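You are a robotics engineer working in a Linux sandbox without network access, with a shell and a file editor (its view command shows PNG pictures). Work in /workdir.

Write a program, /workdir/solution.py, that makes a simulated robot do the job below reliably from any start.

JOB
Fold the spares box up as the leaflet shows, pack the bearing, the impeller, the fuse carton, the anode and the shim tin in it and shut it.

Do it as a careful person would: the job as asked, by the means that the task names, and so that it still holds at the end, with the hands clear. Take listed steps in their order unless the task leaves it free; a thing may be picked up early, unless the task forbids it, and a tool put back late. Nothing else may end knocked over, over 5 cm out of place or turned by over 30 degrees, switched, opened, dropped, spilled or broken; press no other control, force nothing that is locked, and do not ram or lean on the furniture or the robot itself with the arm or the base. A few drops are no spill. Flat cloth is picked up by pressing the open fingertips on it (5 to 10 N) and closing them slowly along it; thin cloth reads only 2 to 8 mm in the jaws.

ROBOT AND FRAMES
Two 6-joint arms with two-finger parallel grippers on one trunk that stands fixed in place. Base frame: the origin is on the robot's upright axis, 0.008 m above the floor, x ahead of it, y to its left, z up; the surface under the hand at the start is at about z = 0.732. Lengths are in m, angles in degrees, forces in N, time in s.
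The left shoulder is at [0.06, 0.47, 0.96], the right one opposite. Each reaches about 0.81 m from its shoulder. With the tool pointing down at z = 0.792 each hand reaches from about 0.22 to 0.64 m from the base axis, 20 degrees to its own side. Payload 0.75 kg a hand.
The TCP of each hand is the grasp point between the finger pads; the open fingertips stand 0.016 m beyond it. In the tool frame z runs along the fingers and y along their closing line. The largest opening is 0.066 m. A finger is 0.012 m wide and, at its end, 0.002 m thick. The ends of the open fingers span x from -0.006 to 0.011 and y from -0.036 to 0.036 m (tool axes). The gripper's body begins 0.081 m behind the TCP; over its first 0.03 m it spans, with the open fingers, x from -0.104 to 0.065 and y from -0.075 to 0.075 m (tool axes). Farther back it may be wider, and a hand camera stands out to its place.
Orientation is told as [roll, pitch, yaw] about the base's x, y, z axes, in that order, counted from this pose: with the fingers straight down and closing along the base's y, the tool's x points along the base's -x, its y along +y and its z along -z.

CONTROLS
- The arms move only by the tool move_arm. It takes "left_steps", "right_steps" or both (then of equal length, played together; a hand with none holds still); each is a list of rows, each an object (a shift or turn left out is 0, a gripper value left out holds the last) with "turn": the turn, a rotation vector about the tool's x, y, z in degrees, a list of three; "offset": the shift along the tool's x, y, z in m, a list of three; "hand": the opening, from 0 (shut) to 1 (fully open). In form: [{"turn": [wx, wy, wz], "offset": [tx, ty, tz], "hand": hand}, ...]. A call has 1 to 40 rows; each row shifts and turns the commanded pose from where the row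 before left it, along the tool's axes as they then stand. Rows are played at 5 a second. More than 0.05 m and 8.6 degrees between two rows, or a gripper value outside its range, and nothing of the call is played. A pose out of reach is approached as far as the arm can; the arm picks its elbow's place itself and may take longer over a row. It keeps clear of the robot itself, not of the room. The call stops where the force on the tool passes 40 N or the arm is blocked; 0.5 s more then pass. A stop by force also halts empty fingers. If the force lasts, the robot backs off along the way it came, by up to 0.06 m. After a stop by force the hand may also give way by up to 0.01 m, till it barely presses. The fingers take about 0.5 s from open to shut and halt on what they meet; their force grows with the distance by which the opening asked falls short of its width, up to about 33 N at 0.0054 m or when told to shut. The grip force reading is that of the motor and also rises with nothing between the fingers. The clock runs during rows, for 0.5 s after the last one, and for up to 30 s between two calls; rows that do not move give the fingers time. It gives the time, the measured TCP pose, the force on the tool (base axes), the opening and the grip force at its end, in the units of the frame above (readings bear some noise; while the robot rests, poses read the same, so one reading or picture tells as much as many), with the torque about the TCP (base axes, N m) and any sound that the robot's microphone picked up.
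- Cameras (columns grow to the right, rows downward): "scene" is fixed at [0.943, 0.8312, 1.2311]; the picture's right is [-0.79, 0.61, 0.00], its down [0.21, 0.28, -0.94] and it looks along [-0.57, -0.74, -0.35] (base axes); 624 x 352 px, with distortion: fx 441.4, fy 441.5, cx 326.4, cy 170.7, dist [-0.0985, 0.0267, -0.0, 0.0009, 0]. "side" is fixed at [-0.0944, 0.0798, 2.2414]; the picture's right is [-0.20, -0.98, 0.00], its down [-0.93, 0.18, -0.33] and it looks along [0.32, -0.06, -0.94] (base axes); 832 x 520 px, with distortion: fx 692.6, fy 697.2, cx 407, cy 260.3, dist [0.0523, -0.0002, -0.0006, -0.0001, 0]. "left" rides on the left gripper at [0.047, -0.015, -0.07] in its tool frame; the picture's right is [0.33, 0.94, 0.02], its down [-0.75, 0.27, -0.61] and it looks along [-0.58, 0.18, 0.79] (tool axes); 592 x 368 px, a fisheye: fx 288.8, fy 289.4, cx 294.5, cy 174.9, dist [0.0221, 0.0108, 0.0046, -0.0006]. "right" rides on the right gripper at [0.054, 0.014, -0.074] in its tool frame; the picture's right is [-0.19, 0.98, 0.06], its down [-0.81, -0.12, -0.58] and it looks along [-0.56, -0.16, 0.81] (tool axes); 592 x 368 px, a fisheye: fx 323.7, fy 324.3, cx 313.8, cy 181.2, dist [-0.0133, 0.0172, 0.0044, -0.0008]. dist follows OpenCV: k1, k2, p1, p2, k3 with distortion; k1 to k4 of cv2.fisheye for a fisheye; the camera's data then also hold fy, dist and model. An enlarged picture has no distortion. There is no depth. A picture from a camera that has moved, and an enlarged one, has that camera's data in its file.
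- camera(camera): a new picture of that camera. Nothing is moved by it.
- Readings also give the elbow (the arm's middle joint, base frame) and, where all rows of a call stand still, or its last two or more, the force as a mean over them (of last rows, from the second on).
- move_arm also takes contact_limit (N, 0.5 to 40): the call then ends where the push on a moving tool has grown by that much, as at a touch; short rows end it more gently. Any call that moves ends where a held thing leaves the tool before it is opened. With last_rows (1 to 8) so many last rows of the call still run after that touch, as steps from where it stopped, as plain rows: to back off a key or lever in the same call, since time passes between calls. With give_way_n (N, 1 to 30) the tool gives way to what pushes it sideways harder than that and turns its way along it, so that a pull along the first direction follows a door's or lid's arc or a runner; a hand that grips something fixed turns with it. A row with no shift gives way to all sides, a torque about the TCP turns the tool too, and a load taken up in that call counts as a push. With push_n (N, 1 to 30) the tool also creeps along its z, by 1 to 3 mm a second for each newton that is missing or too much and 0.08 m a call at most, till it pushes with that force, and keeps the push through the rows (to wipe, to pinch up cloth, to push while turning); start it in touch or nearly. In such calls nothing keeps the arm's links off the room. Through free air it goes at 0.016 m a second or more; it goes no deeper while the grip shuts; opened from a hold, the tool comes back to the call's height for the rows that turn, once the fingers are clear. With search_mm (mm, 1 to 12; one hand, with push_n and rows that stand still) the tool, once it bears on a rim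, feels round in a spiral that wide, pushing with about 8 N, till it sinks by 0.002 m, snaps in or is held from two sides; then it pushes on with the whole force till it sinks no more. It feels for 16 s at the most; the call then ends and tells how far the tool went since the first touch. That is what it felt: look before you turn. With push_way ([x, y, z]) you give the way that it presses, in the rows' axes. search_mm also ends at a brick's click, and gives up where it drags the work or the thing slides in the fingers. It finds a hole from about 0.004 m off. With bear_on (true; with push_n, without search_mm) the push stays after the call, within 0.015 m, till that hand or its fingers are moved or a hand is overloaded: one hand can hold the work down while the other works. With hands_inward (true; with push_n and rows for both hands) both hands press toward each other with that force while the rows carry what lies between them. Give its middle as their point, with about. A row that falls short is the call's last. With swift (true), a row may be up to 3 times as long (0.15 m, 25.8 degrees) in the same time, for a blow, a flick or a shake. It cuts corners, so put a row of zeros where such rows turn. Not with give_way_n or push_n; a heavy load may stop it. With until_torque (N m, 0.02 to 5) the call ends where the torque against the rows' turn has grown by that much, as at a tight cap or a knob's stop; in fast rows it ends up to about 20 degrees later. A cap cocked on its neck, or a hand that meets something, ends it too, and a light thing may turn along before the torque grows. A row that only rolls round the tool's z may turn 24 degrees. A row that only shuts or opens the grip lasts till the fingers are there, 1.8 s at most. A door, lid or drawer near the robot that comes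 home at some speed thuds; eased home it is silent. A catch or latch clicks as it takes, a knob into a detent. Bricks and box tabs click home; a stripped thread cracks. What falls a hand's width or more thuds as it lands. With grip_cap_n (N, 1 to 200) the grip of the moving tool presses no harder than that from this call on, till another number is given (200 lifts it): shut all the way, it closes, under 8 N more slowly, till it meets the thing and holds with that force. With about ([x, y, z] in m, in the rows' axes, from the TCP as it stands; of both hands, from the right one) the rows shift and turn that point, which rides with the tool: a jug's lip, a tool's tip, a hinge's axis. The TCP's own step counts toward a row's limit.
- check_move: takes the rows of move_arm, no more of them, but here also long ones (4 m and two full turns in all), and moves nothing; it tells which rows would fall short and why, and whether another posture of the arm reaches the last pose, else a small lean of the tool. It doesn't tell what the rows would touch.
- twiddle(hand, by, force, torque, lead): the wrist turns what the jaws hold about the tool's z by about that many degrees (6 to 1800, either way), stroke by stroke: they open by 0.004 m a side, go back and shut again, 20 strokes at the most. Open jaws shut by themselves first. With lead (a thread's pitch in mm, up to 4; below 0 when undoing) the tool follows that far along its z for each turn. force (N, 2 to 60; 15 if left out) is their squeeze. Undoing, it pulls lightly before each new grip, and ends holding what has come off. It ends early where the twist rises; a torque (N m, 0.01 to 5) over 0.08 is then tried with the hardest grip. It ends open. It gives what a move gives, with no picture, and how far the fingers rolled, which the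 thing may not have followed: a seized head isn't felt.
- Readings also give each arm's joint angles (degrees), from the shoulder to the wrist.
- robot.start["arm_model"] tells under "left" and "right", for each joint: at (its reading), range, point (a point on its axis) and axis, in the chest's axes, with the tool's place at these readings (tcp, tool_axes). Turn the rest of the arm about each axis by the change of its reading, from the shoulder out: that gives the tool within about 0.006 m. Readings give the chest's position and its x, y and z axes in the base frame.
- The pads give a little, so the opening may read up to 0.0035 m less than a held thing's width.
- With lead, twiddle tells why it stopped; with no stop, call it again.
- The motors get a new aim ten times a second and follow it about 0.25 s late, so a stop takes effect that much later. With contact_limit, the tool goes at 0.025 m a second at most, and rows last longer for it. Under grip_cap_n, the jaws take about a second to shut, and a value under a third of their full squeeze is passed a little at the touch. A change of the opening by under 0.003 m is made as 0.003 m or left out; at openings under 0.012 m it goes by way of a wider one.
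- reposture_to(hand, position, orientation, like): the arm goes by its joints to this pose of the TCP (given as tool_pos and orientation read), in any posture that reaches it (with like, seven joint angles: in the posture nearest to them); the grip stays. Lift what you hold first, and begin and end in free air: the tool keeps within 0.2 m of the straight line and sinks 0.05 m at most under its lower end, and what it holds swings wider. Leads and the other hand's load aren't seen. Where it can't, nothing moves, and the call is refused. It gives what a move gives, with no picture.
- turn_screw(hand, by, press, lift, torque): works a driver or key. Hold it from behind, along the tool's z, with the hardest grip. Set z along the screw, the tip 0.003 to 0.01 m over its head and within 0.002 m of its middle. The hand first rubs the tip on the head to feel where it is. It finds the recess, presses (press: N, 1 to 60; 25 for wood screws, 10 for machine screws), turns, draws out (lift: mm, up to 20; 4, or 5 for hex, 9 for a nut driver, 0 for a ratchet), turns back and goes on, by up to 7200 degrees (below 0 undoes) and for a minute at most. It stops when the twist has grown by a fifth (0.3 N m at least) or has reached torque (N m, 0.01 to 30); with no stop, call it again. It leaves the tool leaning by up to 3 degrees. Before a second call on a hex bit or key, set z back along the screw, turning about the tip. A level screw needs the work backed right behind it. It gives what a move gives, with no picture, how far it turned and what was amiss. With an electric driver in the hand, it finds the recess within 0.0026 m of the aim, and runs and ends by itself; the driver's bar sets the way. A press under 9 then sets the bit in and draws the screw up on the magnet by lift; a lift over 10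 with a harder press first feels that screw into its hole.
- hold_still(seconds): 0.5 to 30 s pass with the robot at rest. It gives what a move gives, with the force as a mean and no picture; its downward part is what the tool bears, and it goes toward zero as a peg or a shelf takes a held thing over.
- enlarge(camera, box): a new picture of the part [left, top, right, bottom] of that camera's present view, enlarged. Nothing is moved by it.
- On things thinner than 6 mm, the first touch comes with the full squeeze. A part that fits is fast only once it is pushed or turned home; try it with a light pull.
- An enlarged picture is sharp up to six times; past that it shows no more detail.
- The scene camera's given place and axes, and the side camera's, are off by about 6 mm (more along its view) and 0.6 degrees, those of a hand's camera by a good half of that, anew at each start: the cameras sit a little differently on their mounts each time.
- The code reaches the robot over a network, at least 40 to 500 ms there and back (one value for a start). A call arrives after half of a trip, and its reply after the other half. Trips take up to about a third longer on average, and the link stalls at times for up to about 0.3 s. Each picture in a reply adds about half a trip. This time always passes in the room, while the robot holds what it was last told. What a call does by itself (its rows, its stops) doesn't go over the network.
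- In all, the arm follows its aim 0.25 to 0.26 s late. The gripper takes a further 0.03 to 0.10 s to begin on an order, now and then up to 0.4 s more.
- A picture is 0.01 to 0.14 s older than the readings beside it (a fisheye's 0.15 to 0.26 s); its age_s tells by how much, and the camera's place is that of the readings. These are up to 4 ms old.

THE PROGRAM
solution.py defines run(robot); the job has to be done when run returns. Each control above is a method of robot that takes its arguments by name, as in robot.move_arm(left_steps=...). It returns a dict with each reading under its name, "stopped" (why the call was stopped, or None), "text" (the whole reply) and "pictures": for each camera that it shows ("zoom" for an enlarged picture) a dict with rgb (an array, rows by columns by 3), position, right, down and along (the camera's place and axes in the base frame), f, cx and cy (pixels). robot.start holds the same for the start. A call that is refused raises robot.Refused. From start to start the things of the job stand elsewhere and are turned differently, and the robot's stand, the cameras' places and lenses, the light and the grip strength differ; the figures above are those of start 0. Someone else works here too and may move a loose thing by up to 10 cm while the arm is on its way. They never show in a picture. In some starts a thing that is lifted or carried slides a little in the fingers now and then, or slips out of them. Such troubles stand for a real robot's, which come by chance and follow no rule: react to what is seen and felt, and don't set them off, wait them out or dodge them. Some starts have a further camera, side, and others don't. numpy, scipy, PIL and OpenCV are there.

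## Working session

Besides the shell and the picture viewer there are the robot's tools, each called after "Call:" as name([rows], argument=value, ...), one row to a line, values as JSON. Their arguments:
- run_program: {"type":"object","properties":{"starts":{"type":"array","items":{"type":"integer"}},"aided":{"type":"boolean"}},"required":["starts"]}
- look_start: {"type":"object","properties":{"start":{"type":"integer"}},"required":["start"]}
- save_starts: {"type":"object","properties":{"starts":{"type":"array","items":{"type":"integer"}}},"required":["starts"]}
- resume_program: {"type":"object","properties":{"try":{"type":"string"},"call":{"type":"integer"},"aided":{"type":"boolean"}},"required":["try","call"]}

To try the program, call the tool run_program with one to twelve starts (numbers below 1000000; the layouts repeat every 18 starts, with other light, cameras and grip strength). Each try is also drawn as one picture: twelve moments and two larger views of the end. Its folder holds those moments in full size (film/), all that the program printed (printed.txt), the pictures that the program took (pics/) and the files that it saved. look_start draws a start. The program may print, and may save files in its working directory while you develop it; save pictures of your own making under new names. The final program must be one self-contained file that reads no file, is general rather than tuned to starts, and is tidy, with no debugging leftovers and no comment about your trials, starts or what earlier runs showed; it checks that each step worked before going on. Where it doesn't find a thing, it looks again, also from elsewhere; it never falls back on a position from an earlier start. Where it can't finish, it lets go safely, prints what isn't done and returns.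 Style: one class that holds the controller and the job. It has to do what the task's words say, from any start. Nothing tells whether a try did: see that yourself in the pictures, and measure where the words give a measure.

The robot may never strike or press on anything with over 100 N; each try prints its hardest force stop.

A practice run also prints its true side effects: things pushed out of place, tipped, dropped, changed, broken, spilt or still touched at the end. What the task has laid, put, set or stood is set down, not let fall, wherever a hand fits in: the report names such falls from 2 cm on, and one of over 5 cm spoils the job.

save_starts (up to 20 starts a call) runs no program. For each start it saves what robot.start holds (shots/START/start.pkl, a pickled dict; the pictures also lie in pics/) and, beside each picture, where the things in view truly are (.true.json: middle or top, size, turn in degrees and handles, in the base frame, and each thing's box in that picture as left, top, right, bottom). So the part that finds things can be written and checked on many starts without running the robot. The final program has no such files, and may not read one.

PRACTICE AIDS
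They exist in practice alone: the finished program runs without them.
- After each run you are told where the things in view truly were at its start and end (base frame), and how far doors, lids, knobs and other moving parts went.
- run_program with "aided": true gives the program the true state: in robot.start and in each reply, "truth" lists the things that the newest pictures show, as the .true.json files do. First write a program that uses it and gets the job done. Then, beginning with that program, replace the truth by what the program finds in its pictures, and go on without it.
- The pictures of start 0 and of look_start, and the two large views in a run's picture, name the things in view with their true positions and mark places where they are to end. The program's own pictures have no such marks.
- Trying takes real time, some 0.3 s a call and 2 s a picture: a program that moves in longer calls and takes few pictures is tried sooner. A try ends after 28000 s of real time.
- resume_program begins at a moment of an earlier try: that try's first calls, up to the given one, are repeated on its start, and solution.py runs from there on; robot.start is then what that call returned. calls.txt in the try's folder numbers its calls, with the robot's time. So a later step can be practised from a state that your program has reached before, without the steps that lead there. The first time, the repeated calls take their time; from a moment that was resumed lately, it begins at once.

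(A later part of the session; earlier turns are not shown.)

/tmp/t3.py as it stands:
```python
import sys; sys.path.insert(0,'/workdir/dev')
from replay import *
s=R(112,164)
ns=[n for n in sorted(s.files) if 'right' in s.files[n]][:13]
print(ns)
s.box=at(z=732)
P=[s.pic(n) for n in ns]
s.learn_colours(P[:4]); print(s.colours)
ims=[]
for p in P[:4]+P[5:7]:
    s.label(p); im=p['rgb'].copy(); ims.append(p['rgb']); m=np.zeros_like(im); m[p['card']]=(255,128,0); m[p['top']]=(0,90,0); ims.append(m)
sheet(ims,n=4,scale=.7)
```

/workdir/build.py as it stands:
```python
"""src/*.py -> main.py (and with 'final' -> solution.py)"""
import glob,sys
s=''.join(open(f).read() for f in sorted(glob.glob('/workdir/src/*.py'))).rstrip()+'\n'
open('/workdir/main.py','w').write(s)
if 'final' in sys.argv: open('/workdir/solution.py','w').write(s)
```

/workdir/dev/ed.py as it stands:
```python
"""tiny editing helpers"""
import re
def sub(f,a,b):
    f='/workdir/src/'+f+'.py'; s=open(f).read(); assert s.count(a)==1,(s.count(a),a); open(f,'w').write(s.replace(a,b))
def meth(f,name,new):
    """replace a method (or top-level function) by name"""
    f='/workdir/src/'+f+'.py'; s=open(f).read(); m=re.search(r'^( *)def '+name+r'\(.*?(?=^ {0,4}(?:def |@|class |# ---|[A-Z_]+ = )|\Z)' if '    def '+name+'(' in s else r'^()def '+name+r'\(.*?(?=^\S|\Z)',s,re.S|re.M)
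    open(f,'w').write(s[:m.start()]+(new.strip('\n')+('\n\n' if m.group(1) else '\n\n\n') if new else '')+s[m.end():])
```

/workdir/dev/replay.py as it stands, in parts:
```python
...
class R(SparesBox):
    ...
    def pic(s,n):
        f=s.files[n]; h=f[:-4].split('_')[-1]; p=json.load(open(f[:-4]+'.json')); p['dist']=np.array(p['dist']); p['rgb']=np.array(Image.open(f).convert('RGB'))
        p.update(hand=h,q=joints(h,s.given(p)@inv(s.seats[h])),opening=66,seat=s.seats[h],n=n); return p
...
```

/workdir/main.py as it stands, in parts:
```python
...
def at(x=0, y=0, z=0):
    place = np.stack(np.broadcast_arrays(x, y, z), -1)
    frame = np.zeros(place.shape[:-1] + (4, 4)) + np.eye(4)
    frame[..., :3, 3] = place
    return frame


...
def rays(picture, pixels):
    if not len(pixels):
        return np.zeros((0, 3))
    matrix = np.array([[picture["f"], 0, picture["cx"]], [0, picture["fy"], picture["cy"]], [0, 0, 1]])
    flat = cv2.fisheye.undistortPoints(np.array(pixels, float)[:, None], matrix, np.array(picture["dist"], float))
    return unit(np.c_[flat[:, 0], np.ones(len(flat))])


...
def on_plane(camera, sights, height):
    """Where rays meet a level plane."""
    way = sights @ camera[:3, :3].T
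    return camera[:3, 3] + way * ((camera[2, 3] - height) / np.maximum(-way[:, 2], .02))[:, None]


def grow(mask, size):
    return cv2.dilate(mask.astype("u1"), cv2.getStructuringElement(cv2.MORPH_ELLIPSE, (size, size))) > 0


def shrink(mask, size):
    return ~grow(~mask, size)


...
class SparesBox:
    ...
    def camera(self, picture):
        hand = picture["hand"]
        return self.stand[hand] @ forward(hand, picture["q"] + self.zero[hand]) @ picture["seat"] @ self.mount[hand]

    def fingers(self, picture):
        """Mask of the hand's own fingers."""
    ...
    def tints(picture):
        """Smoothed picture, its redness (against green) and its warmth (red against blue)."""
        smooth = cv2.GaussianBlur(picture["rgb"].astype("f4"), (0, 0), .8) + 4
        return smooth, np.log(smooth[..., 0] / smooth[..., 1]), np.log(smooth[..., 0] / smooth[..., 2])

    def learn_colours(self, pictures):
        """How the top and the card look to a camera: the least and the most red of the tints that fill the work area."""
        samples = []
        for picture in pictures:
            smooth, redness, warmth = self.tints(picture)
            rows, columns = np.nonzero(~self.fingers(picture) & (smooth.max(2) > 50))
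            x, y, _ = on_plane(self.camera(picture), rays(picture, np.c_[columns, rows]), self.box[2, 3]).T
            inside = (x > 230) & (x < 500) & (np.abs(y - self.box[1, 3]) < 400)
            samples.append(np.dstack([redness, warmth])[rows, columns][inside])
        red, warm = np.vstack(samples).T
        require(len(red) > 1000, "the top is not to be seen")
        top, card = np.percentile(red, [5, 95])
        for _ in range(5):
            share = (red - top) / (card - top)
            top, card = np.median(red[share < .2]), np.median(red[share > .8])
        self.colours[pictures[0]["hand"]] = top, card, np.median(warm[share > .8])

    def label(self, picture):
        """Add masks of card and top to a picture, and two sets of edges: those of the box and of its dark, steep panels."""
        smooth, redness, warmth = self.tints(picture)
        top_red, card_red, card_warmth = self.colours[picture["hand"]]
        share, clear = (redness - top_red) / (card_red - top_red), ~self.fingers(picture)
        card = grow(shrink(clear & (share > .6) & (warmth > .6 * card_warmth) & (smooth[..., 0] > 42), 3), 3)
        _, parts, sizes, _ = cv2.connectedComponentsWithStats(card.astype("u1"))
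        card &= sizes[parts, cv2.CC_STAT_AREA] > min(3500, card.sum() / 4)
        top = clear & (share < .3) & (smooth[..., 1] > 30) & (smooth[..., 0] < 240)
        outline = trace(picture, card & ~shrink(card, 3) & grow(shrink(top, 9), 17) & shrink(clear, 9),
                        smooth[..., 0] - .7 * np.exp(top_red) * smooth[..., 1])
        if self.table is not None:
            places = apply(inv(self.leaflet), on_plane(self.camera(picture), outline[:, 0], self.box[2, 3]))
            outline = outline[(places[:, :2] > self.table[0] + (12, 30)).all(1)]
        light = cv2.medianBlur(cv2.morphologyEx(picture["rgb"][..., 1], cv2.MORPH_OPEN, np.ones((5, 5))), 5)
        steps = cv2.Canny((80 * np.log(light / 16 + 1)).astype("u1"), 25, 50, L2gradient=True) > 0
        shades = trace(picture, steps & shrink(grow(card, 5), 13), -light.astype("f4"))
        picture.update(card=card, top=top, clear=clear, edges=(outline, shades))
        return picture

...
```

View /tmp/m.png

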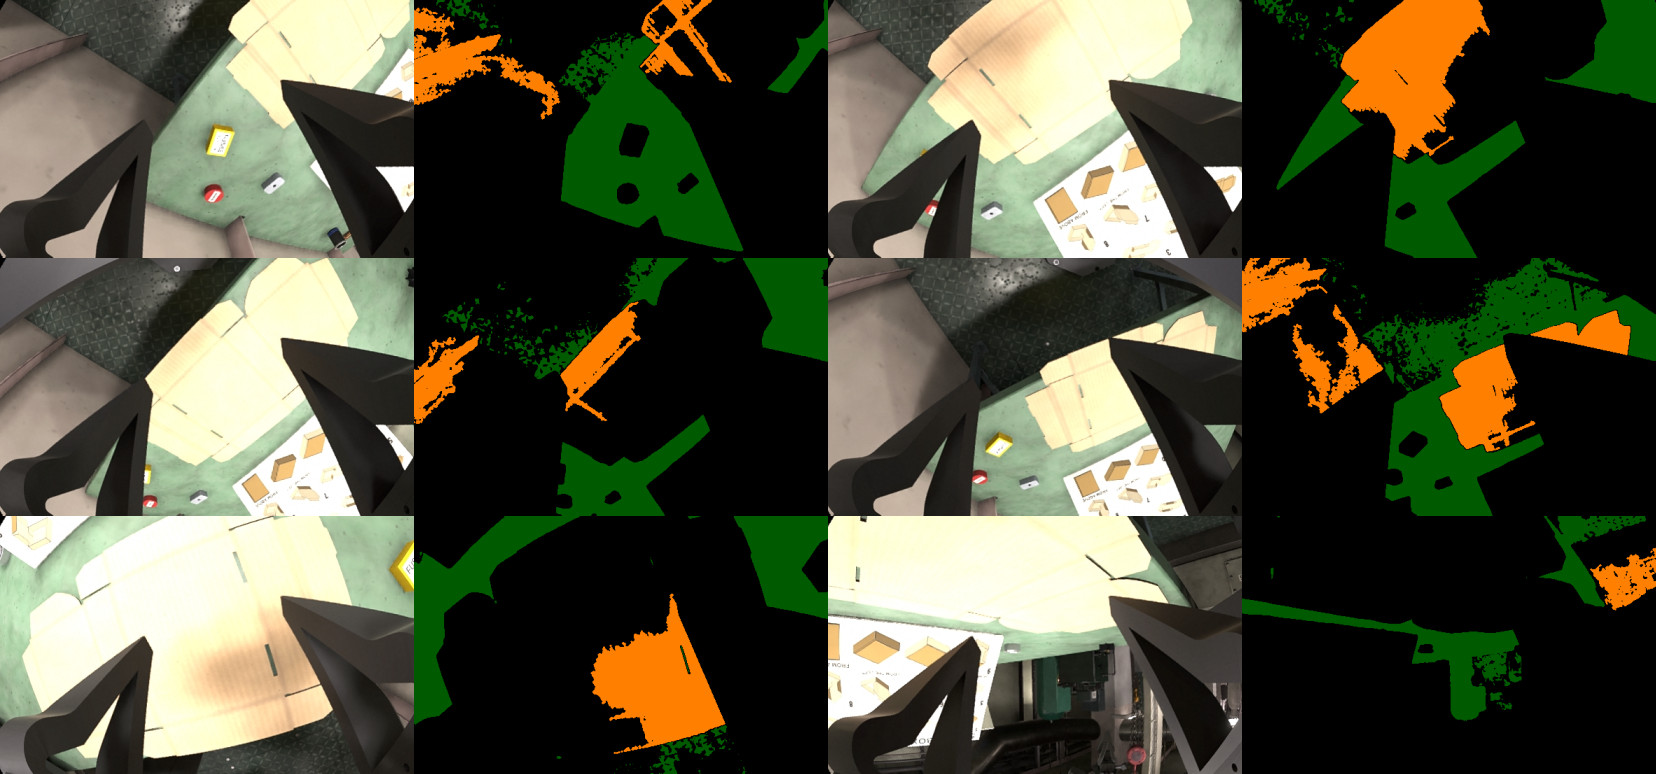

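```bash
cd /workdir && cat >> /tmp/t3.py <<'E'
for p,pts in ((P[1],[(400,60),(330,150),(200,100),(350,290),(470,330)]),(P[5],[(230,130),(300,40),(100,200),(200,200),(20,30)]),(P[6],[(200,60),(300,100),(30,200)])):
    sm,r,w=s.tints(p)
    for u,v in pts: print((u,v),sm[v,u].round(),round(float(r[v,u]),3),round(float(w[v,u]),3))
    print(p['rgb'].reshape(-1,3).max(0),np.percentile(p['rgb'].reshape(-1,3),99,axis=0))
E
python3 /tmp/t3.py; sed -n 272,385p src/a_head.py; cat src/d_look.py
```

```text
[12, 14, 16, 18, 43, 45, 47, 49, 51, 53, 55, 57, 59]
{'right': (np.float32(-0.15372624), np.float32(0.10444036), np.float32(0.32609916))}
(400, 60) [259. 259. 229.] -0.001 0.122
(330, 150) [259. 259. 227.] 0.0 0.129
(200, 100) [252. 208. 160.] 0.195 0.458
(350, 290) [245. 232. 204.] 0.055 0.187
(470, 330) [259. 259. 259.] 0.0 0.0
[255 255 255] [255. 255. 255.]
(230, 130) [259. 259. 246.] -0.001 0.052
(300, 40) [259. 259. 243.] -0.0 0.062
(100, 200) [259. 259. 242.] 0.001 0.068
(200, 200) [60. 53. 45.] 0.119 0.293
(20, 30) [259. 258. 251.] 0.002 0.029
[255 255 255] [255. 255. 255.]
(200, 60) [259. 259. 240.] 0.001 0.077
(300, 100) [259. 259. 241.] -0.0 0.072
(30, 200) [258. 258. 258.] -0.0 -0.0
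[255 255 255] [255. 255. 255.]
                   for name, corners in pieces], 0)


# ---------------------------------------------------------------- the hand cameras

def project(picture, points):
    x, y, z = np.moveaxis(points, -1, 0)
    k, r = picture["dist"], np.hypot(x, y) + 1e-9
    t = np.minimum(np.arctan2(r, z), 1.7)
    s = t * (1 + k[0] * t ** 2 + k[1] * t ** 4 + k[2] * t ** 6 + k[3] * t ** 8) / r
    return np.stack([picture["cx"] + picture["f"] * x * s, picture["cy"] + picture["fy"] * y * s], -1)


def sample(picture, image, points):
    """Values of an image at points of its camera's frame; 0 outside it."""
    columns, rows = np.moveaxis(project(picture, points), -1, 0)
    return map_coordinates(image.astype("f4"), [rows, columns], order=1)


def rays(picture, pixels):
    if not len(pixels):
        return np.zeros((0, 3))
    matrix = np.array([[picture["f"], 0, picture["cx"]], [0, picture["fy"], picture["cy"]], [0, 0, 1]])
    flat = cv2.fisheye.undistortPoints(np.array(pixels, float)[:, None], matrix, np.array(picture["dist"], float))
    return unit(np.c_[flat[:, 0], np.ones(len(flat))])


def outside(sights, solids):
    """Angle (radians) by which each ray passes outside the outline of convex prisms; negative inside."""
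    nearest = np.full(len(sights), np.inf)
    for size in {len(corners) for corners in solids}:
        corners = unit(np.array([c for c in solids if len(c) == size]))
        ring = np.arange(size // 2)
        ahead = np.roll(ring, 1)
        planes = unit(np.cross(corners[:, np.r_[ring, ring + size // 2, ring]],
                               corners[:, np.r_[ahead, ahead + size // 2, ring + size // 2]]))
        planes = np.concatenate([planes, -planes], 1)
        reach = (planes @ np.swapaxes(corners, 1, 2)).max(2)
        bounding = np.argsort(reach, 1)[:, :size // 2 + 2, None]
        gaps = np.take_along_axis(planes, bounding, 1) @ sights.T - np.take_along_axis(reach[..., None], bounding, 1)
        nearest = np.minimum(nearest, gaps.max(1).min(0))
    return nearest


def trace(picture, mask, signal):
    """Rays (n, 2, 3) to where a signal falls most steeply near the pixels of a mask, and the ways in which it falls."""
    rows, columns = np.argwhere(mask)[::3].T
    across = unit(np.stack([cv2.Sobel(signal, -1, i, 1 - i, ksize=5)[rows, columns] for i in (1, 0)], -1))
    samples = np.c_[columns, rows][:, None] + np.arange(-3, 3.01, .25)[:, None] * across[:, None]
    profile = map_coordinates(signal, [samples[..., 1], samples[..., 0]], mode="nearest")
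    steepest = samples[np.arange(len(samples)), np.gradient(profile, axis=1).argmax(1)]
    sights = rays(picture, steepest)
    return np.stack([sights, unit(rays(picture, steepest - across) - sights)], 1)


def match_edges(picture, view, angles, gate):
    """Pair both sets of a picture's edge points with stretches of the box's outlines that are near and face the same way."""
    ends, pixel, solids = stretches(view, angles), 1 / picture["f"], prisms(view, angles)
    level = {name: abs(frame[2, 2]) for name, frame in panel_frames(angles).items()}
    weights, pairs = np.repeat([1, (gate + 4) * pixel / .6], 3), []
    for edges, most in zip(picture["edges"], (2, .6)):
        index = np.tile(np.flatnonzero(np.array(list(level.values()))[STRETCH_PANEL] < most), 2)
        sights, outward = unit(ends[index].mean(1)), unit(np.cross(ends[index, 0], ends[index, 1]))
        outward[len(index) // 2:] *= -1
        own = [solid for solid, (name, _) in zip(solids, PIECES) if level[name] < most]
        bare = outside(sights + 2 * pixel * outward, own) > 1.8 * pixel
        distance, nearest = cKDTree(np.c_[sights, outward][bare] * weights).query(edges.reshape(-1, 6) * weights)
        close = distance < (gate + 4) * pixel
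        pairs.append((edges[close, 0], index[bare][nearest[close]]))
    return [np.concatenate(part) for part in zip(*pairs)]


def along(edges, ends, f):
    """Which edge points lie within three pixels of one of these stretches and run its way."""
    distance, nearest = cKDTree(unit(ends.mean(1))).query(edges[:, 0])
    across = unit(np.cross(ends[nearest, 0], ends[nearest, 1]))
    return (distance * f < 3) & (np.abs((across * edges[:, 1]).sum(1)) > .85)


def fit_outline(pictures, model, spread, gates=(30, 12, 4, 2)):
    """Fit parameters, expected within `spread` of 0, for which model(x) gives the box's views and fold angles."""
    x = np.zeros(len(spread))
    for gate in gates:
        views, angles = model(x)
        pairs = [match_edges(picture, view, angles, gate) for picture, view in zip(pictures, views)]

        def misses(v):
            views, angles = model(v)
            parts = []
            for picture, view, (sights, which) in zip(pictures, views, pairs):
                ends = stretches(view, angles, which)
                miss = picture["f"] * (sights * unit(np.cross(ends[:, 0], ends[:, 1]))).sum(1) / (gate / 3)
                parts.append(np.sign(miss) * np.sqrt(np.log1p(miss ** 2)))
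            return np.concatenate([v / spread * max(gate / 6, 1), *parts])

        fit = least_squares(misses, x, x_scale=spread, max_nfev=10, ftol=1e-3)
        x = fit.x
    return x, fit.jac[len(x):], fit.fun[len(x):]


def on_plane(camera, sights, height):
    """Where rays meet a level plane."""
    way = sights @ camera[:3, :3].T
    return camera[:3, 3] + way * ((camera[2, 3] - height) / np.maximum(-way[:, 2], .02))[:, None]


def grow(mask, size):
    return cv2.dilate(mask.astype("u1"), cv2.getStructuringElement(cv2.MORPH_ELLIPSE, (size, size))) > 0


def shrink(mask, size):
    return ~grow(~mask, size)


    def view(self, hand, points, direction, distance):
        """A picture of points of the box frame, from as near that direction as the arm easily gets."""
        count, direction = 2000, unit(np.array(direction, float))
        back = unit(direction + self.random.normal(0, np.linspace(.1, .45, count), (3, count)).T)
        target = np.mean(points, 0)
        stretch = .9 + self.random.exponential(.25, count)
        cameras = (at(*(target + distance * stretch[:, None] * back).T)
                   @ rz(atan2(back[:, 1], back[:, 0])) @ ry(180 + np.degrees(np.arccos(back[:, 2])))
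                   @ rz(self.random.uniform(-180, 180, count)) @ rx(self.random.uniform(-16, -4, count)))
        poses = cameras @ inv(self.lenses[hand]["seat"])
        q = self.postures(hand, self.box @ poses)
        margin = np.minimum(self.room(hand, q, alone=False, off_box=True), poses[:, 2, 3] - 25)
        others, sizes = balls(OTHER[hand], self.aim[OTHER[hand]], JAWS)
        sightline = apply(self.box, np.linspace(target, cameras[:, :3, 3], 9, axis=1))
        hidden = np.minimum((norm(sightline[:, :, None] - others) - sizes).min(2), beyond(sightline, *PLATE)).min(1) < 15
        shown = sample(self.lenses[hand], self.lenses[hand]["clear"], apply(inv(cameras), points)).mean(1)
        costs = (np.maximum(25 - margin, 0) ** 2 / 2 + 60 * norm(back - direction) + 80 * np.maximum(stretch - 1.15, 0)
                 + 40 * hidden - 90 * shown + .08 * norm(q - self.aim[hand]))
        if margin[costs.argmin()] > 0:
            self.travel(hand, poses[costs.argmin()])
        return self.label(self.snap(hand))

    def fit_box(self, pictures, names, gates):
        """Fit the box's place and these fold angles to pictures; gives the share of the outline that then matches."""
        box, angles, cameras = self.box, self.angles, [self.camera(picture) for picture in pictures]

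        def model(x):
            place, changes, errors = np.split(x, [5, 5 + len(names)])
            self.box = box @ at(*place[:2]) @ rz(place[2])
            self.angles = {**angles, **{name: angles[name] + change for name, change in zip(names, changes)}}
            for picture, camera, error in zip(pictures, cameras, errors.reshape(-1, 3)):
                picture["view"] = inv(at(*error) @ camera) @ self.box @ at(z=place[3]) @ rx(place[4])
            return [picture["view"] for picture in pictures], self.angles

        spread = np.r_[8, 8, 3, .4, .1, [2 if name == "wall top" else 4 for name in names], [.2] * 3 * len(pictures)]
        model(fit_outline(pictures, model, spread, gates)[0])
        misses = np.concatenate([p["f"] * outside(p["edges"][0][:, 0], prisms(p["view"], self.angles)) for p in pictures])
        return np.sum(np.abs(misses) < 4) / (len(misses) + 20)

    def scan_angle(self, pictures, name):
        """The angle of a panel at which it explains the most edge points and covers the least of the bare top."""
        carried = [name]
        for other, (parent, _, _) in PANELS.items():
            carried += [other] * (parent in carried)
        moving = np.isin(STRETCH_PANEL, [list(PANELS).index(each) for each in carried])
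        candidates = np.r_[self.angles[name], np.arange(-30 * name.endswith(" ear"), 94 if name in SHUT else 135, 3)]
        scores = np.r_[25., np.zeros(len(candidates) - 1)]
        printed = self.angles["back wall"] + self.angles["lid"] > 120  # the lid's lettering looks like edges
        for picture in pictures:
            edges, bare = np.vstack(picture["edges"][:1 if printed else 2]), shrink(picture["top"], 9)
            fixed = np.vstack([stretches(picture["view"], self.angles, ~moving), apply(picture["view"], TAB_SLOTS)])
            edges = edges[~along(edges, fixed, picture["f"])]
            for index, angle in enumerate(candidates):
                ends = stretches(picture["view"], {**self.angles, name: angle}, moving)
                scores[index] += along(edges, ends, picture["f"]).sum() - sample(picture, bare, ends[:, 0]).sum() / 2
        return candidates[scores.argmax()]

    def estimate(self, pictures, expected):
        """The box's state that best explains pictures, sought from the expected one, the last one and, at need, others."""
        box, before, fits = self.box, self.angles, []
        for trial in range(40):
            x, y, angle = (trial > 1) * self.random.normal(0, [45, 45, 10])
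            self.box, self.angles = box @ at(x, y) @ rz(angle), before if trial % 2 else {**before, **expected}
            self.fit_box(pictures, expected, (40, 14, 5))
            for name in expected:
                self.angles[name] = self.scan_angle(pictures, name)
            fits.append((self.fit_box(pictures, expected, (10, 4, 2)) - .03 * min(trial, 2), self.box, self.angles))
            if fits[-1][0] > .88 - .01 * trial:
                break
        _, self.box, self.angles = max(fits, key=lambda fit: fit[0])
        return self.fit_box(pictures, expected, (2,))

    def look(self, hand, expected=None):
        """Find the box anew, with the angles of the panels that may have changed; gives the pictures."""
        if expected is None:
            expected = {name: self.angles[name] for name in self.loose}
        box, before, pictures = self.box, self.angles, []
        points = stretches(np.eye(4), {**before, **expected})[:, 0]
        points = np.vstack([points[::40], *[points[STRETCH_PANEL == list(PANELS).index(name)][::2]
                                            for name in list(expected)[:1]]])
        self.outcomes = [{}, expected]
        for distance, directions in ((240, ((.45, 0), (-.6, .25), (-.1, .9))), (330, ((0, .1), (-.4, .6)))):
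            pictures += [self.view(hand, points, (x, ENDS[hand] * y, 1), distance) for x, y in directions]
            if self.estimate(pictures, expected) > .6:
                self.outcomes = [{}]
                return pictures
            self.box, self.angles = box, before
        raise RuntimeError("the box's outline does not match")

    def on_top(self, points, margin=0):
        """Whether points lie over the open part of the top, in front of the leaflet or beside it."""
        x, y, _ = np.moveaxis(apply(inv(self.leaflet), points), -1, 0)
        depth = np.where(np.abs(y) < LEAFLET_SIZE[0] / 2 + 12 + margin, -12, 260)
        (front, right), (_, left) = self.table
        return np.min([x - front, depth - x, y - right, left - y], 0) > margin

    def spare_distance(self, points, name):
        """How far points are, seen from above, from all spares but that one."""
        places = {**self.spares, **{other: self.box @ place for other, place in self.packed.items()}}
        distances = [norm(points[..., :2] - place[:2, 3]) - 25 for other, place in places.items() if other != name]
        return np.min([np.full(points.shape[:-1], 999), *distances], 0)

    def unexplained(self, picture, points, name):
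        """Whether a picture looks down on these points with no standing panel, furniture or other spare there."""
        camera = self.camera(picture)
        sights = unit(points - camera[:3, 3])
        behind = points + sights * ((points[..., 2:] - self.box[2, 3] - 15) / np.maximum(-sights[..., 2:], .1))
        past = outside(sights.reshape(-1, 3) @ camera[:3, :3], prisms(inv(camera) @ self.box, self.angles)[1:]) > .015
        free = np.min([self.spare_distance(behind, name), self.scene_distance(points), beyond(points, *PLATE)], 0) > 8
        return past.reshape(free.shape) & free & self.on_top(behind, 10) & (sights[..., 2] < -.72)

    def detect(self, picture, name, shape, expected):
        """The best match for a spare in a picture: its likeness and its place."""
        dull = shape.face[0][-1] in (STEEL, RUBBER)  # so that it stands out from the card, too
        covered = ~(picture["top"] | dull & picture["card"])
        logs = np.log(cv2.GaussianBlur(picture["rgb"].astype("f4"), (0, 0), .6) + 15)
        tints = np.dstack([logs[..., 1], logs[..., 0] - logs[..., 1], logs[..., 2] - logs[..., 1], covered])
        camera = self.camera(picture)
        shaded = (camera @ inv(picture["seat"]) - self.box)[2, 3] < 55  # by the hand itself, so brightness tells little
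        place, foot = at(*(camera[:2, 3] + 150 * camera[:2, 2]), self.box[2, 3] - 1.5), np.zeros(3)
        for cell, half, angles in ((2.5, 320, range(0, 180, 15)), (1.2, 50, range(-28, 29, 4)), (.7, 44, (-2, 0, 2))):
            offsets = np.arange(-half, half + .1, cell)
            points = apply(place, np.stack(np.broadcast_arrays(offsets, offsets[:, None], shape.height), -1))
            pixels = project(picture, apply(inv(camera), points)).astype("f4")
            image = cv2.remap(tints, pixels, None, cv2.INTER_LINEAR, borderMode=cv2.BORDER_REPLICATE)
            possible = self.from_above(picture, shrink(picture["clear"], 15), points) * self.on_top(points)
            ground = CARDBOARD if expected is not None and in_box(inv(self.box) @ expected) else BENCH
            weights = np.array([.35 if shaded else 1, 2.5, 1.5, 0])
            if shape.height > LYING:  # a plain side is told by its outline, and easily taken for something else
                weights[[0, 3]] = .35, 2 * (dull or ground is BENCH)
                possible = possible * (self.unexplained(picture, points, name) | is_near(points, expected))
            scores = np.array([likeness(image, weights, shape, ground, angle, cell, foot) for angle in angles]) * possible
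            index, row, column = np.unravel_index(scores.argmax(), scores.shape)
            expected = place = place @ at(offsets[column], offsets[row]) @ rz(angles[index])
            eye = (inv(place) @ camera)[:3, 3]
            foot = eye * shape.height / eye[2]
            if scores.max() < .25:
                break
        return scores.max(), place

    def spot(self, pictures, name, expected=None):
        """Note where a spare is and how it lies, if a picture shows it; where it is expected, a weaker likeness will do."""
        finds = []
        for picture, shape in product(pictures, SPARES[name] if name in self.upset else SPARES[name][:1]):
            score, place = self.detect(picture, name, shape, expected)
            near = is_near(place[:3, 3], expected)
            if score + .24 * near > .62:
                unchanged = shape == self.shapes.get(name)
                finds.append((score + (.24 + .2 * unchanged) * near - .12 * (shape.height > LYING), place, shape))
        if finds:
            _, self.spares[name], self.shapes[name] = max(finds, key=lambda find: find[0])
        return bool(finds)

    def seek(self, names, near, pictures=()):
        """Look the top over, beginning near a place, till these spares are found."""
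        unseen = apply(self.leaflet, list(product(range(-330, 200, 45), range(-540, 560, 45), [20])))
        unseen, names = unseen[self.on_top(unseen, 15)], list(names)
        while True:
            names = [name for name in names if not (pictures and self.spot(pictures, name))]
            for picture in pictures:
                eye = self.camera(picture)[:3, 3]
                rings = unseen[:, None] + apply(rz(np.arange(0, 360, 45)), [(35, 0, 0)])[:, 0]
                whole = self.from_above(picture, picture["clear"], rings).min(1) > .5
                unseen = unseen[~whole | (norm((unseen - eye)[:, :2]) > .7 * (eye - unseen)[:, 2])]
            if not names or not len(unseen):
                return not names
            first = unseen[norm(unseen - near[:3, 3]).argmin()]
            hand = LEFT if first[1] > 0 else RIGHT
            homeward = (SHOULDER[hand] - first) * (1, 1, 0)
            direction = unit(homeward) * np.clip(norm(homeward) / 350 - 1.2, 0, .9) + (0, 0, 1)
            self.park(OTHER[hand])
            patch = apply(inv(self.box), unseen[norm(unseen - first) < 125])
            pictures = [self.view(hand, patch, direction @ self.box[:3, :3], 270)]
            unseen = unseen[norm(unseen - first) > 50]
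```

```bash
cd /workdir && ls shots | wc -l; cat > /tmp/t4.py <<'E'
import glob,os,numpy as np,cv2
from PIL import Image
rows=[]
for d in sorted(glob.glob('/workdir/runs/1[01]*_start*'))+sorted(glob.glob('/workdir/keep/107*')):
    fs=sorted((f for f in glob.glob(d+'/pics/*.png') if not os.path.basename(f).startswith('000')),key=lambda f:int(os.path.basename(f).split('_')[0]))
    for h in('left','right'):
        own=[f for f in fs if h in os.path.basename(f)][:13]
        if len(own)<13: continue
        S=np.array([cv2.GaussianBlur(np.array(Image.open(f).convert('RGB')).astype('f4'),(0,0),.8)[::3,::3]+4 for f in own])
        r=np.log(S[...,0]/S[...,1]); w=np.log(S[...,0]/S[...,2])
        top=(r<-.08)&(S[...,1]>60)&(S[...,1]>S[...,2]*1.05)
        sat=S[...,0]>255
        rows.append((np.median(S[:4][...,1][top[:4]]),np.percentile(S[:4][...,1][top[:4]],90),d.split('/')[-1],h,sat.mean(),(sat&(w>.04)&(r<.07)).mean(),(sat&(w<.04)).mean(),(sat&(r>.07)).mean()))
for r in sorted(rows): print('%.0f %.0f %s %s sat %.3f burnt %.3f white %.3f satcard %.3f'%r)
E
python3 /tmp/t4.py
```

```text
240
91 153 107_start338 left sat 0.076 burnt 0.038 white 0.038 satcard 0.000
91 153 107_start338 left sat 0.076 burnt 0.038 white 0.038 satcard 0.000
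93 110 112_start1013 right sat 0.050 burnt 0.019 white 0.000 satcard 0.031
96 109 112_start1015 left sat 0.000 burnt 0.000 white 0.000 satcard 0.000
97 116 112_start1013 left sat 0.103 burnt 0.016 white 0.001 satcard 0.086
105 122 107_start345 right sat 0.010 burnt 0.005 white 0.005 satcard 0.000
105 122 108_start345 right sat 0.010 burnt 0.005 white 0.005 satcard 0.000
106 125 112_start1003 left sat 0.043 burnt 0.020 white 0.003 satcard 0.020
107 125 112_start1015 right sat 0.008 burnt 0.008 white 0.000 satcard 0.000
108 128 107_start344 left sat 0.000 burnt 0.000 white 0.000 satcard 0.000
108 122 107_start339 left sat 0.015 burnt 0.000 white 0.000 satcard 0.015
110 129 107_start335 right sat 0.000 burnt 0.000 white 0.000 satcard 0.000
110 127 103_start334 left sat 0.001 burnt 0.001 white 0.000 satcard 0.000
111 129 107_start341 left sat 0.055 burnt 0.040 white 0.008 satcard 0.007
111 134 107_start343 left sat 0.000 burnt 0.000 white 0.000 satcard 0.000
112 131 103_start329 right sat 0.000 burnt 0.000 white 0.000 satcard 0.000
112 133 107_start335 left sat 0.019 burnt 0.006 white 0.000 satcard 0.013
112 137 103_start334 right sat 0.008 burnt 0.007 white 0.000 satcard 0.000
112 133 103_start332 right sat 0.001 burnt 0.000 white 0.000 satcard 0.001
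112 133 104_start332 right sat 0.001 burnt 0.000 white 0.000 satcard 0.001
112 133 107_start332 right sat 0.001 burnt 0.000 white 0.000 satcard 0.001
113 133 108_start332 right sat 0.001 burnt 0.000 white 0.000 satcard 0.001
113 135 107_start341 right sat 0.011 burnt 0.009 white 0.002 satcard 0.000
113 135 107_start340 right sat 0.013 burnt 0.011 white 0.003 satcard 0.000
113 138 112_start1016 right sat 0.000 burnt 0.000 white 0.000 satcard 0.000
115 136 103_start331 right sat 0.012 burnt 0.005 white 0.000 satcard 0.007
115 131 107_start343 right sat 0.000 burnt 0.000 white 0.000 satcard 0.000
116 131 103_start325 right sat 0.000 burnt 0.000 white 0.000 satcard 0.000
116 131 108_start180 right sat 0.218 burnt 0.024 white 0.040 satcard 0.153
116 130 107_start180 right sat 0.217 burnt 0.025 white 0.040 satcard 0.153
116 130 107_start180 right sat 0.217 burnt 0.025 white 0.040 satcard 0.153
116 137 103_start331 left sat 0.000 burnt 0.000 white 0.000 satcard 0.000
117 133 112_start183 right sat 0.023 burnt 0.006 white 0.016 satcard 0.001
117 134 103_start328 left sat 0.023 burnt 0.009 white 0.000 satcard 0.014
117 138 103_start330 right sat 0.000 burnt 0.000 white 0.000 satcard 0.000
118 138 112_start1009 right sat 0.025 burnt 0.011 white 0.000 satcard 0.013
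118 137 112_start1000 right sat 0.037 burnt 0.011 white 0.000 satcard 0.025
118 138 107_start339 right sat 0.006 burnt 0.001 white 0.000 satcard 0.005
119 136 112_start183 left sat 0.016 burnt 0.010 white 0.002 satcard 0.005
120 139 112_start164 left sat 0.001 burnt 0.001 white 0.000 satcard 0.000
120 142 112_start1000 left sat 0.000 burnt 0.000 white 0.000 satcard 0.000
122 135 112_start1012 right sat 0.049 burnt 0.005 white 0.043 satcard 0.001
122 138 108_start345 left sat 0.009 burnt 0.004 white 0.005 satcard 0.000
122 138 107_start345 left sat 0.009 burnt 0.004 white 0.006 satcard 0.000
123 142 112_start1008 right sat 0.031 burnt 0.013 white 0.005 satcard 0.013
124 138 103_start318 right sat 0.000 burnt 0.000 white 0.000 satcard 0.000
124 144 112_start157 left sat 0.004 burnt 0.001 white 0.000 satcard 0.003
124 146 103_start324 right sat 0.005 burnt 0.004 white 0.000 satcard 0.001
124 138 112_start1016 left sat 0.000 burnt 0.000 white 0.000 satcard 0.000
126 146 103_start327 left sat 0.006 burnt 0.001 white 0.000 satcard 0.005
127 150 107_start337 left sat 0.002 burnt 0.000 white 0.001 satcard 0.001
127 150 107_start337 left sat 0.002 burnt 0.000 white 0.001 satcard 0.001
128 147 107_start340 left sat 0.036 burnt 0.032 white 0.001 satcard 0.003
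129 155 107_start336 left sat 0.009 burnt 0.008 white 0.000 satcard 0.002
129 150 103_start328 right sat 0.080 burnt 0.057 white 0.006 satcard 0.016
129 155 103_start318 left sat 0.000 burnt 0.000 white 0.000 satcard 0.000
130 148 108_start180 left sat 0.012 burnt 0.003 white 0.006 satcard 0.004
131 148 107_start180 left sat 0.009 burnt 0.002 white 0.004 satcard 0.003
131 148 107_start180 left sat 0.009 burnt 0.002 white 0.004 satcard 0.003
131 154 107_start344 right sat 0.048 burnt 0.017 white 0.003 satcard 0.027
132 155 103_start329 left sat 0.000 burnt 0.000 white 0.000 satcard 0.000
133 156 103_start326 right sat 0.000 burnt 0.000 white 0.000 satcard 0.000
136 148 112_start1003 right sat 0.087 burnt 0.011 white 0.029 satcard 0.047
137 163 103_start333 left sat 0.000 burnt 0.000 white 0.000 satcard 0.000
137 158 103_start326 left sat 0.004 burnt 0.003 white 0.000 satcard 0.000
138 162 112_start1009 left sat 0.133 burnt 0.033 white 0.010 satcard 0.090
138 162 108_start332 left sat 0.002 burnt 0.001 white 0.000 satcard 0.001
138 162 103_start332 left sat 0.002 burnt 0.001 white 0.000 satcard 0.001
138 162 104_start332 left sat 0.002 burnt 0.001 white 0.000 satcard 0.001
138 162 107_start332 left sat 0.002 burnt 0.001 white 0.000 satcard 0.001
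139 160 107_start338 right sat 0.041 burnt 0.012 white 0.028 satcard 0.001
139 160 107_start338 right sat 0.041 burnt 0.012 white 0.028 satcard 0.001
139 166 103_start325 left sat 0.007 burnt 0.007 white 0.000 satcard 0.000
141 170 112_start157 right sat 0.091 burnt 0.034 white 0.000 satcard 0.056
141 158 112_start1008 left sat 0.009 burnt 0.002 white 0.007 satcard 0.000
144 171 112_start1039 right sat 0.000 burnt 0.000 white 0.000 satcard 0.000
145 172 107_start336 right sat 0.031 burnt 0.020 white 0.002 satcard 0.009
145 164 112_start1012 left sat 0.016 burnt 0.003 white 0.013 satcard 0.000
145 169 103_start333 right sat 0.035 burnt 0.005 white 0.022 satcard 0.007
145 164 103_start324 left sat 0.010 burnt 0.004 white 0.006 satcard 0.000
146 171 107_start337 right sat 0.250 burnt 0.095 white 0.031 satcard 0.125
146 171 107_start337 right sat 0.250 burnt 0.095 white 0.031 satcard 0.125
146 169 103_start330 left sat 0.009 burnt 0.009 white 0.000 satcard 0.000
157 191 112_start1039 left sat 0.005 burnt 0.005 white 0.000 satcard 0.000
162 185 103_start327 right sat 0.051 burnt 0.024 white 0.008 satcard 0.019
185 213 112_start164 right sat 0.300 burnt 0.225 white 0.051 satcard 0.025
```

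```bash
cd /workdir && cat > /tmp/t5.py <<'E'
import sys; sys.path.insert(0,'/workdir/dev')
from replay import *
rows=[]
for d in sorted(glob.glob('/workdir/runs/1[01]*_start*')):
    run,k=d.split('/')[-1].split('_start'); run=int(run);k=int(k)
    if not os.path.exists(f'/workdir/shots/{k}/start.pkl') or run in(104,108): continue
    s=R(run,k); s.box=at(z=732)
    for h in HANDS:
        ns=[n for n in sorted(s.files) if h in os.path.basename(s.files[n])][:4]
        if len(ns)<4: continue
        P=[s.pic(n) for n in ns]; s.learn_colours(P); S=[]
        for picture in P:
            smooth, redness, warmth = s.tints(picture)
            r, c = np.nonzero(~s.fingers(picture) & (smooth.max(2) > 50))
            x, y, _ = on_plane(s.camera(picture), rays(picture, np.c_[c, r]), 732).T
            S.append(smooth[r,c][(x > 230) & (x < 500) & (np.abs(y) < 400)])
        S=np.vstack(S); t,c,w=s.colours[h]
        rows.append(((S[:,1]>250).mean(),(S[:,0]>255).mean(),k,h,t,c,c-t,w))
for r in sorted(rows): print('G %.2f R %.2f %d %s top %.2f card %.2f diff %.2f warm %.2f'%r)
E
python3 /tmp/t5.py
```

```text
G 0.00 R 0.00 164 left top -0.16 card 0.18 diff 0.35 warm 0.52
G 0.00 R 0.00 1000 left top -0.11 card 0.20 diff 0.31 warm 0.48
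G 0.00 R 0.00 1008 right top -0.08 card 0.27 diff 0.35 warm 0.58
G 0.00 R 0.00 1015 left top -0.08 card 0.19 diff 0.27 warm 0.59
G 0.00 R 0.00 1015 right top -0.12 card 0.18 diff 0.30 warm 0.66
G 0.00 R 0.00 1016 left top -0.15 card 0.21 diff 0.36 warm 0.38
G 0.00 R 0.00 1016 right top -0.13 card 0.28 diff 0.41 warm 0.57
G 0.00 R 0.00 1039 right top -0.22 card 0.13 diff 0.35 warm 0.39
G 0.00 R 0.00 157 left top -0.11 card 0.27 diff 0.38 warm 0.70
G 0.00 R 0.00 1009 right top -0.14 card 0.20 diff 0.34 warm 0.44
G 0.00 R 0.00 1039 left top -0.16 card 0.13 diff 0.29 warm 0.47
G 0.00 R 0.00 1003 left top 0.00 card 0.30 diff 0.30 warm 0.57
G 0.00 R 0.00 183 left top -0.09 card 0.27 diff 0.36 warm 0.46
G 0.00 R 0.00 1013 right top -0.03 card 0.26 diff 0.29 warm 0.63
G 0.00 R 0.01 1003 right top -0.05 card 0.30 diff 0.35 warm 0.58
G 0.00 R 0.01 180 left top -0.10 card 0.16 diff 0.26 warm 0.58
G 0.00 R 0.25 180 right top -0.04 card 0.24 diff 0.27 warm 0.61
G 0.00 R 0.00 1008 left top -0.17 card 0.11 diff 0.28 warm 0.40
G 0.00 R 0.00 1000 right top -0.03 card 0.28 diff 0.31 warm 0.53
G 0.00 R 0.00 183 right top -0.17 card 0.24 diff 0.41 warm 0.40
G 0.00 R 0.04 157 right top -0.17 card 0.23 diff 0.39 warm 0.61
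G 0.00 R 0.21 1009 left top -0.10 card 0.21 diff 0.31 warm 0.43
G 0.00 R 0.00 1012 left top -0.14 card 0.15 diff 0.28 warm 0.37
G 0.00 R 0.01 1012 right top -0.10 card 0.18 diff 0.28 warm 0.34
G 0.01 R 0.26 1013 left top -0.02 card 0.24 diff 0.26 warm 0.54
G 0.39 R 0.51 164 right top -0.15 card 0.10 diff 0.26 warm 0.33
```

```bash
cd /workdir && python3 - <<'E'
import sys; sys.path.insert(0,'dev')
from ed import *
sub('c_see','''samples.append(np.dstack([redness, warmth])[rows, columns][inside])
        red, warm = np.vstack(samples).T''','''samples.append(np.dstack([redness, warmth, smooth[..., 1]])[rows, columns][inside])
        red, warm, light = np.vstack(samples).T''')
sub('c_see','''= top, card, np.median(warm[share > .8])''','''= top, max(card, top + .22), np.median(warm[share > .8]), np.mean(light > 250) > .05''')
sub('c_see','''top_red, card_red, card_warmth = self''','''top_red, card_red, card_warmth, overexposed = self''')
sub('c_see','''        card = grow(shrink(clear & (share > .6) & (warmth > .6 * card_warmth) & (smooth[..., 0] > 42), 3), 3)
''','''        bleached = overexposed & (smooth[..., 0] > 250) & (warmth > .04)
        card = grow(shrink(clear & (bleached | (share > .6) & (warmth > .6 * card_warmth) & (smooth[..., 0] > 42)), 3), 3)
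''')
E
python3 build.py; python3 /tmp/t3.py | head -2; time python3 dev/replay.py 112 164
```

```text
[12, 14, 16, 18, 43, 45, 47, 49, 51, 53, 55, 57, 59]
{'right': (np.float32(-0.15372624), np.float32(0.10444036), np.float32(0.32609916), np.True_)}
scout 1
 CAL [4, 6, 8, 10, 12, 14, 16, 18] [4, 4] 0.19 [461.1 -78.7 751.9] 29.1
 FURN (array([647.,  37.]), 35) [-340. -485.  195.  620.]
 CAL [4, 6, 8, 10, 12, 14, 16, 18, 21, 24, 26, 28, 32, 34, 36, 38] [12, 4] 0.29 [460.1 -78.  750.9] 29.3
 CAL [4, 6, 8, 10, 12, 14, 16, 18, 21, 24, 26, 28, 32, 34, 36, 38, 43, 45, 51, 53] [12, 8] 0.41 [460.2 -77.6 749.9] 29.3
 CAL [4, 6, 8, 10, 12, 14, 16, 18, 21, 24, 26, 28, 32, 34, 36, 43, 45, 47, 49, 51, 53] [11, 10] 0.38 [460.5 -77.7 750.4] 29.3
 FURN (array([647.,  37.]), 36) [-340. -480.  190.  620.]
  {'left': array([ 0.7,  0.3,  0.3, -3. , -0.5,  0.7]), 'right': array([-0.7, -0.1,  0. ,  1.2,  1.8, -3. ])} {'left': (np.float32(-0.16217843), np.float32(0.18437287), np.float32(0.51717997), np.False_), 'right': (np.float32(-0.15372624), np.float32(0.10444036), np.float32(0.32609916), np.True_)}
scout 61
 CAL [64, 66, 68, 70, 72, 74, 76, 78] [4, 4] 0.21 [460.2 -78.1 751.1] 29.3
 FURN (array([647.,  37.]), 36) [-350. -490.  195.  625.]
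 CAL [64, 66, 68, 70, 72, 74, 76, 78, 80, 84, 86, 88, 90, 93, 95, 99] [12, 4] 0.31 [460.3 -78.1 751.9] 29.3
 CAL [64, 66, 68, 70, 72, 74, 76, 78, 80, 84, 86, 88, 90, 93, 95, 99, 102, 104, 106, 108, 111, 113, 115, 117] [12, 12] 0.36 [460.5 -77.7 751.2] 29.3
 CAL [64, 66, 68, 70, 72, 74, 76, 80, 84, 86, 88, 90, 93, 95, 99, 102, 104, 106, 108, 111, 113, 115, 117] [12, 11] 0.3 [460.5 -77.5 751.2] 29.3
 FURN (array([644.,  43.]), 36) [-345. -495.  190.  605.]
  {'left': array([ 0.7,  0.3,  0.3, -2.9, -0.5,  0.6]), 'right': array([-0.7,  0. , -0.2,  1.2,  1.9, -2.9])} {'left': (np.float32(-0.1664897), np.float32(0.18599977), np.float32(0.52249736), np.False_), 'right': (np.float32(-0.14835991), np.float32(0.10072744), np.float32(0.20576258), np.True_)}
scout 125
 CAL [130, 132, 134, 136, 138, 140, 142] [3, 4] 0.15 [459.7 -78.5 750.9] 29.3
 FURN (array([644.,  40.]), 36) [-345. -495.  195.  620.]
 CAL [130, 132, 134, 136, 138, 140, 142, 145, 148, 153, 157, 159, 161, 163] [10, 4] 0.32 [460.2 -78.3 750.5] 29.3
 CAL [130, 132, 134, 136, 138, 140, 142, 145, 148, 153, 157, 159, 161, 163, 169, 171, 173, 176, 178, 180, 182] [10, 11] 0.37 [461.1 -77.  750.6] 29.4
 CAL [130, 132, 134, 136, 138, 140, 145, 148, 153, 157, 159, 161, 163, 169, 171, 173, 176, 178, 180, 182] [10, 10] 0.32 [461.1 -76.6 750.5] 29.4
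 FURN (array([647.,  40.]), 36) [-340. -485.  190.  615.]
  {'left': array([ 0.8,  0.1,  0.4, -3. , -0.6,  0.7]), 'right': array([-0.7,  0.2, -0.4,  1.2,  1.9, -3. ])} {'left': (np.float32(-0.16724844), np.float32(0.18585226), np.float32(0.5217922), np.False_), 'right': (np.float32(-0.15275946), np.float32(0.100627616), np.float32(0.3091926), np.True_)}
scout 186
 CAL [189, 191, 193, 195, 197, 202, 204] [4, 3] 0.17 [460.3 -78.9 750.9] 29.2
 FURN (array([644.,  40.]), 36) [-345. -495.  195.  670.]
 CAL [189, 191, 193, 195, 197, 202, 204, 206, 211, 215, 217, 219, 221, 223] [11, 3] 0.37 [459.8 -78.7 750.8] 29.3
 CAL [189, 191, 193, 195, 197, 202, 204, 206, 211, 215, 217, 219, 221, 223, 226, 228, 230, 232, 234, 236, 238, 240, 242] [11, 12] 0.39 [460.5 -77.3 749.8] 29.3
 CAL [189, 191, 193, 195, 197, 202, 204, 206, 211, 215, 217, 219, 221, 223, 226, 228, 230, 232, 234, 236, 238, 240, 242] [11, 12] 0.38 [460.5 -77.2 750.3] 29.3
 FURN (array([644.,  43.]), 36) [-340. -495.  195.  610.]
  {'left': array([ 0.7, -0.1,  0.3, -3. , -0.5,  0.6]), 'right': array([-0.7,  0. , -0.2,  1.3,  1.8, -2.9])} {'left': (np.float32(-0.16590668), np.float32(0.18618287), np.float32(0.5229573), np.False_), 'right': (np.float32(-0.14758432), np.float32(0.09756516), np.float32(0.19700617), np.True_)}
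real	1m11.846s
user	1m9.345s
sys	0m2.204s
```

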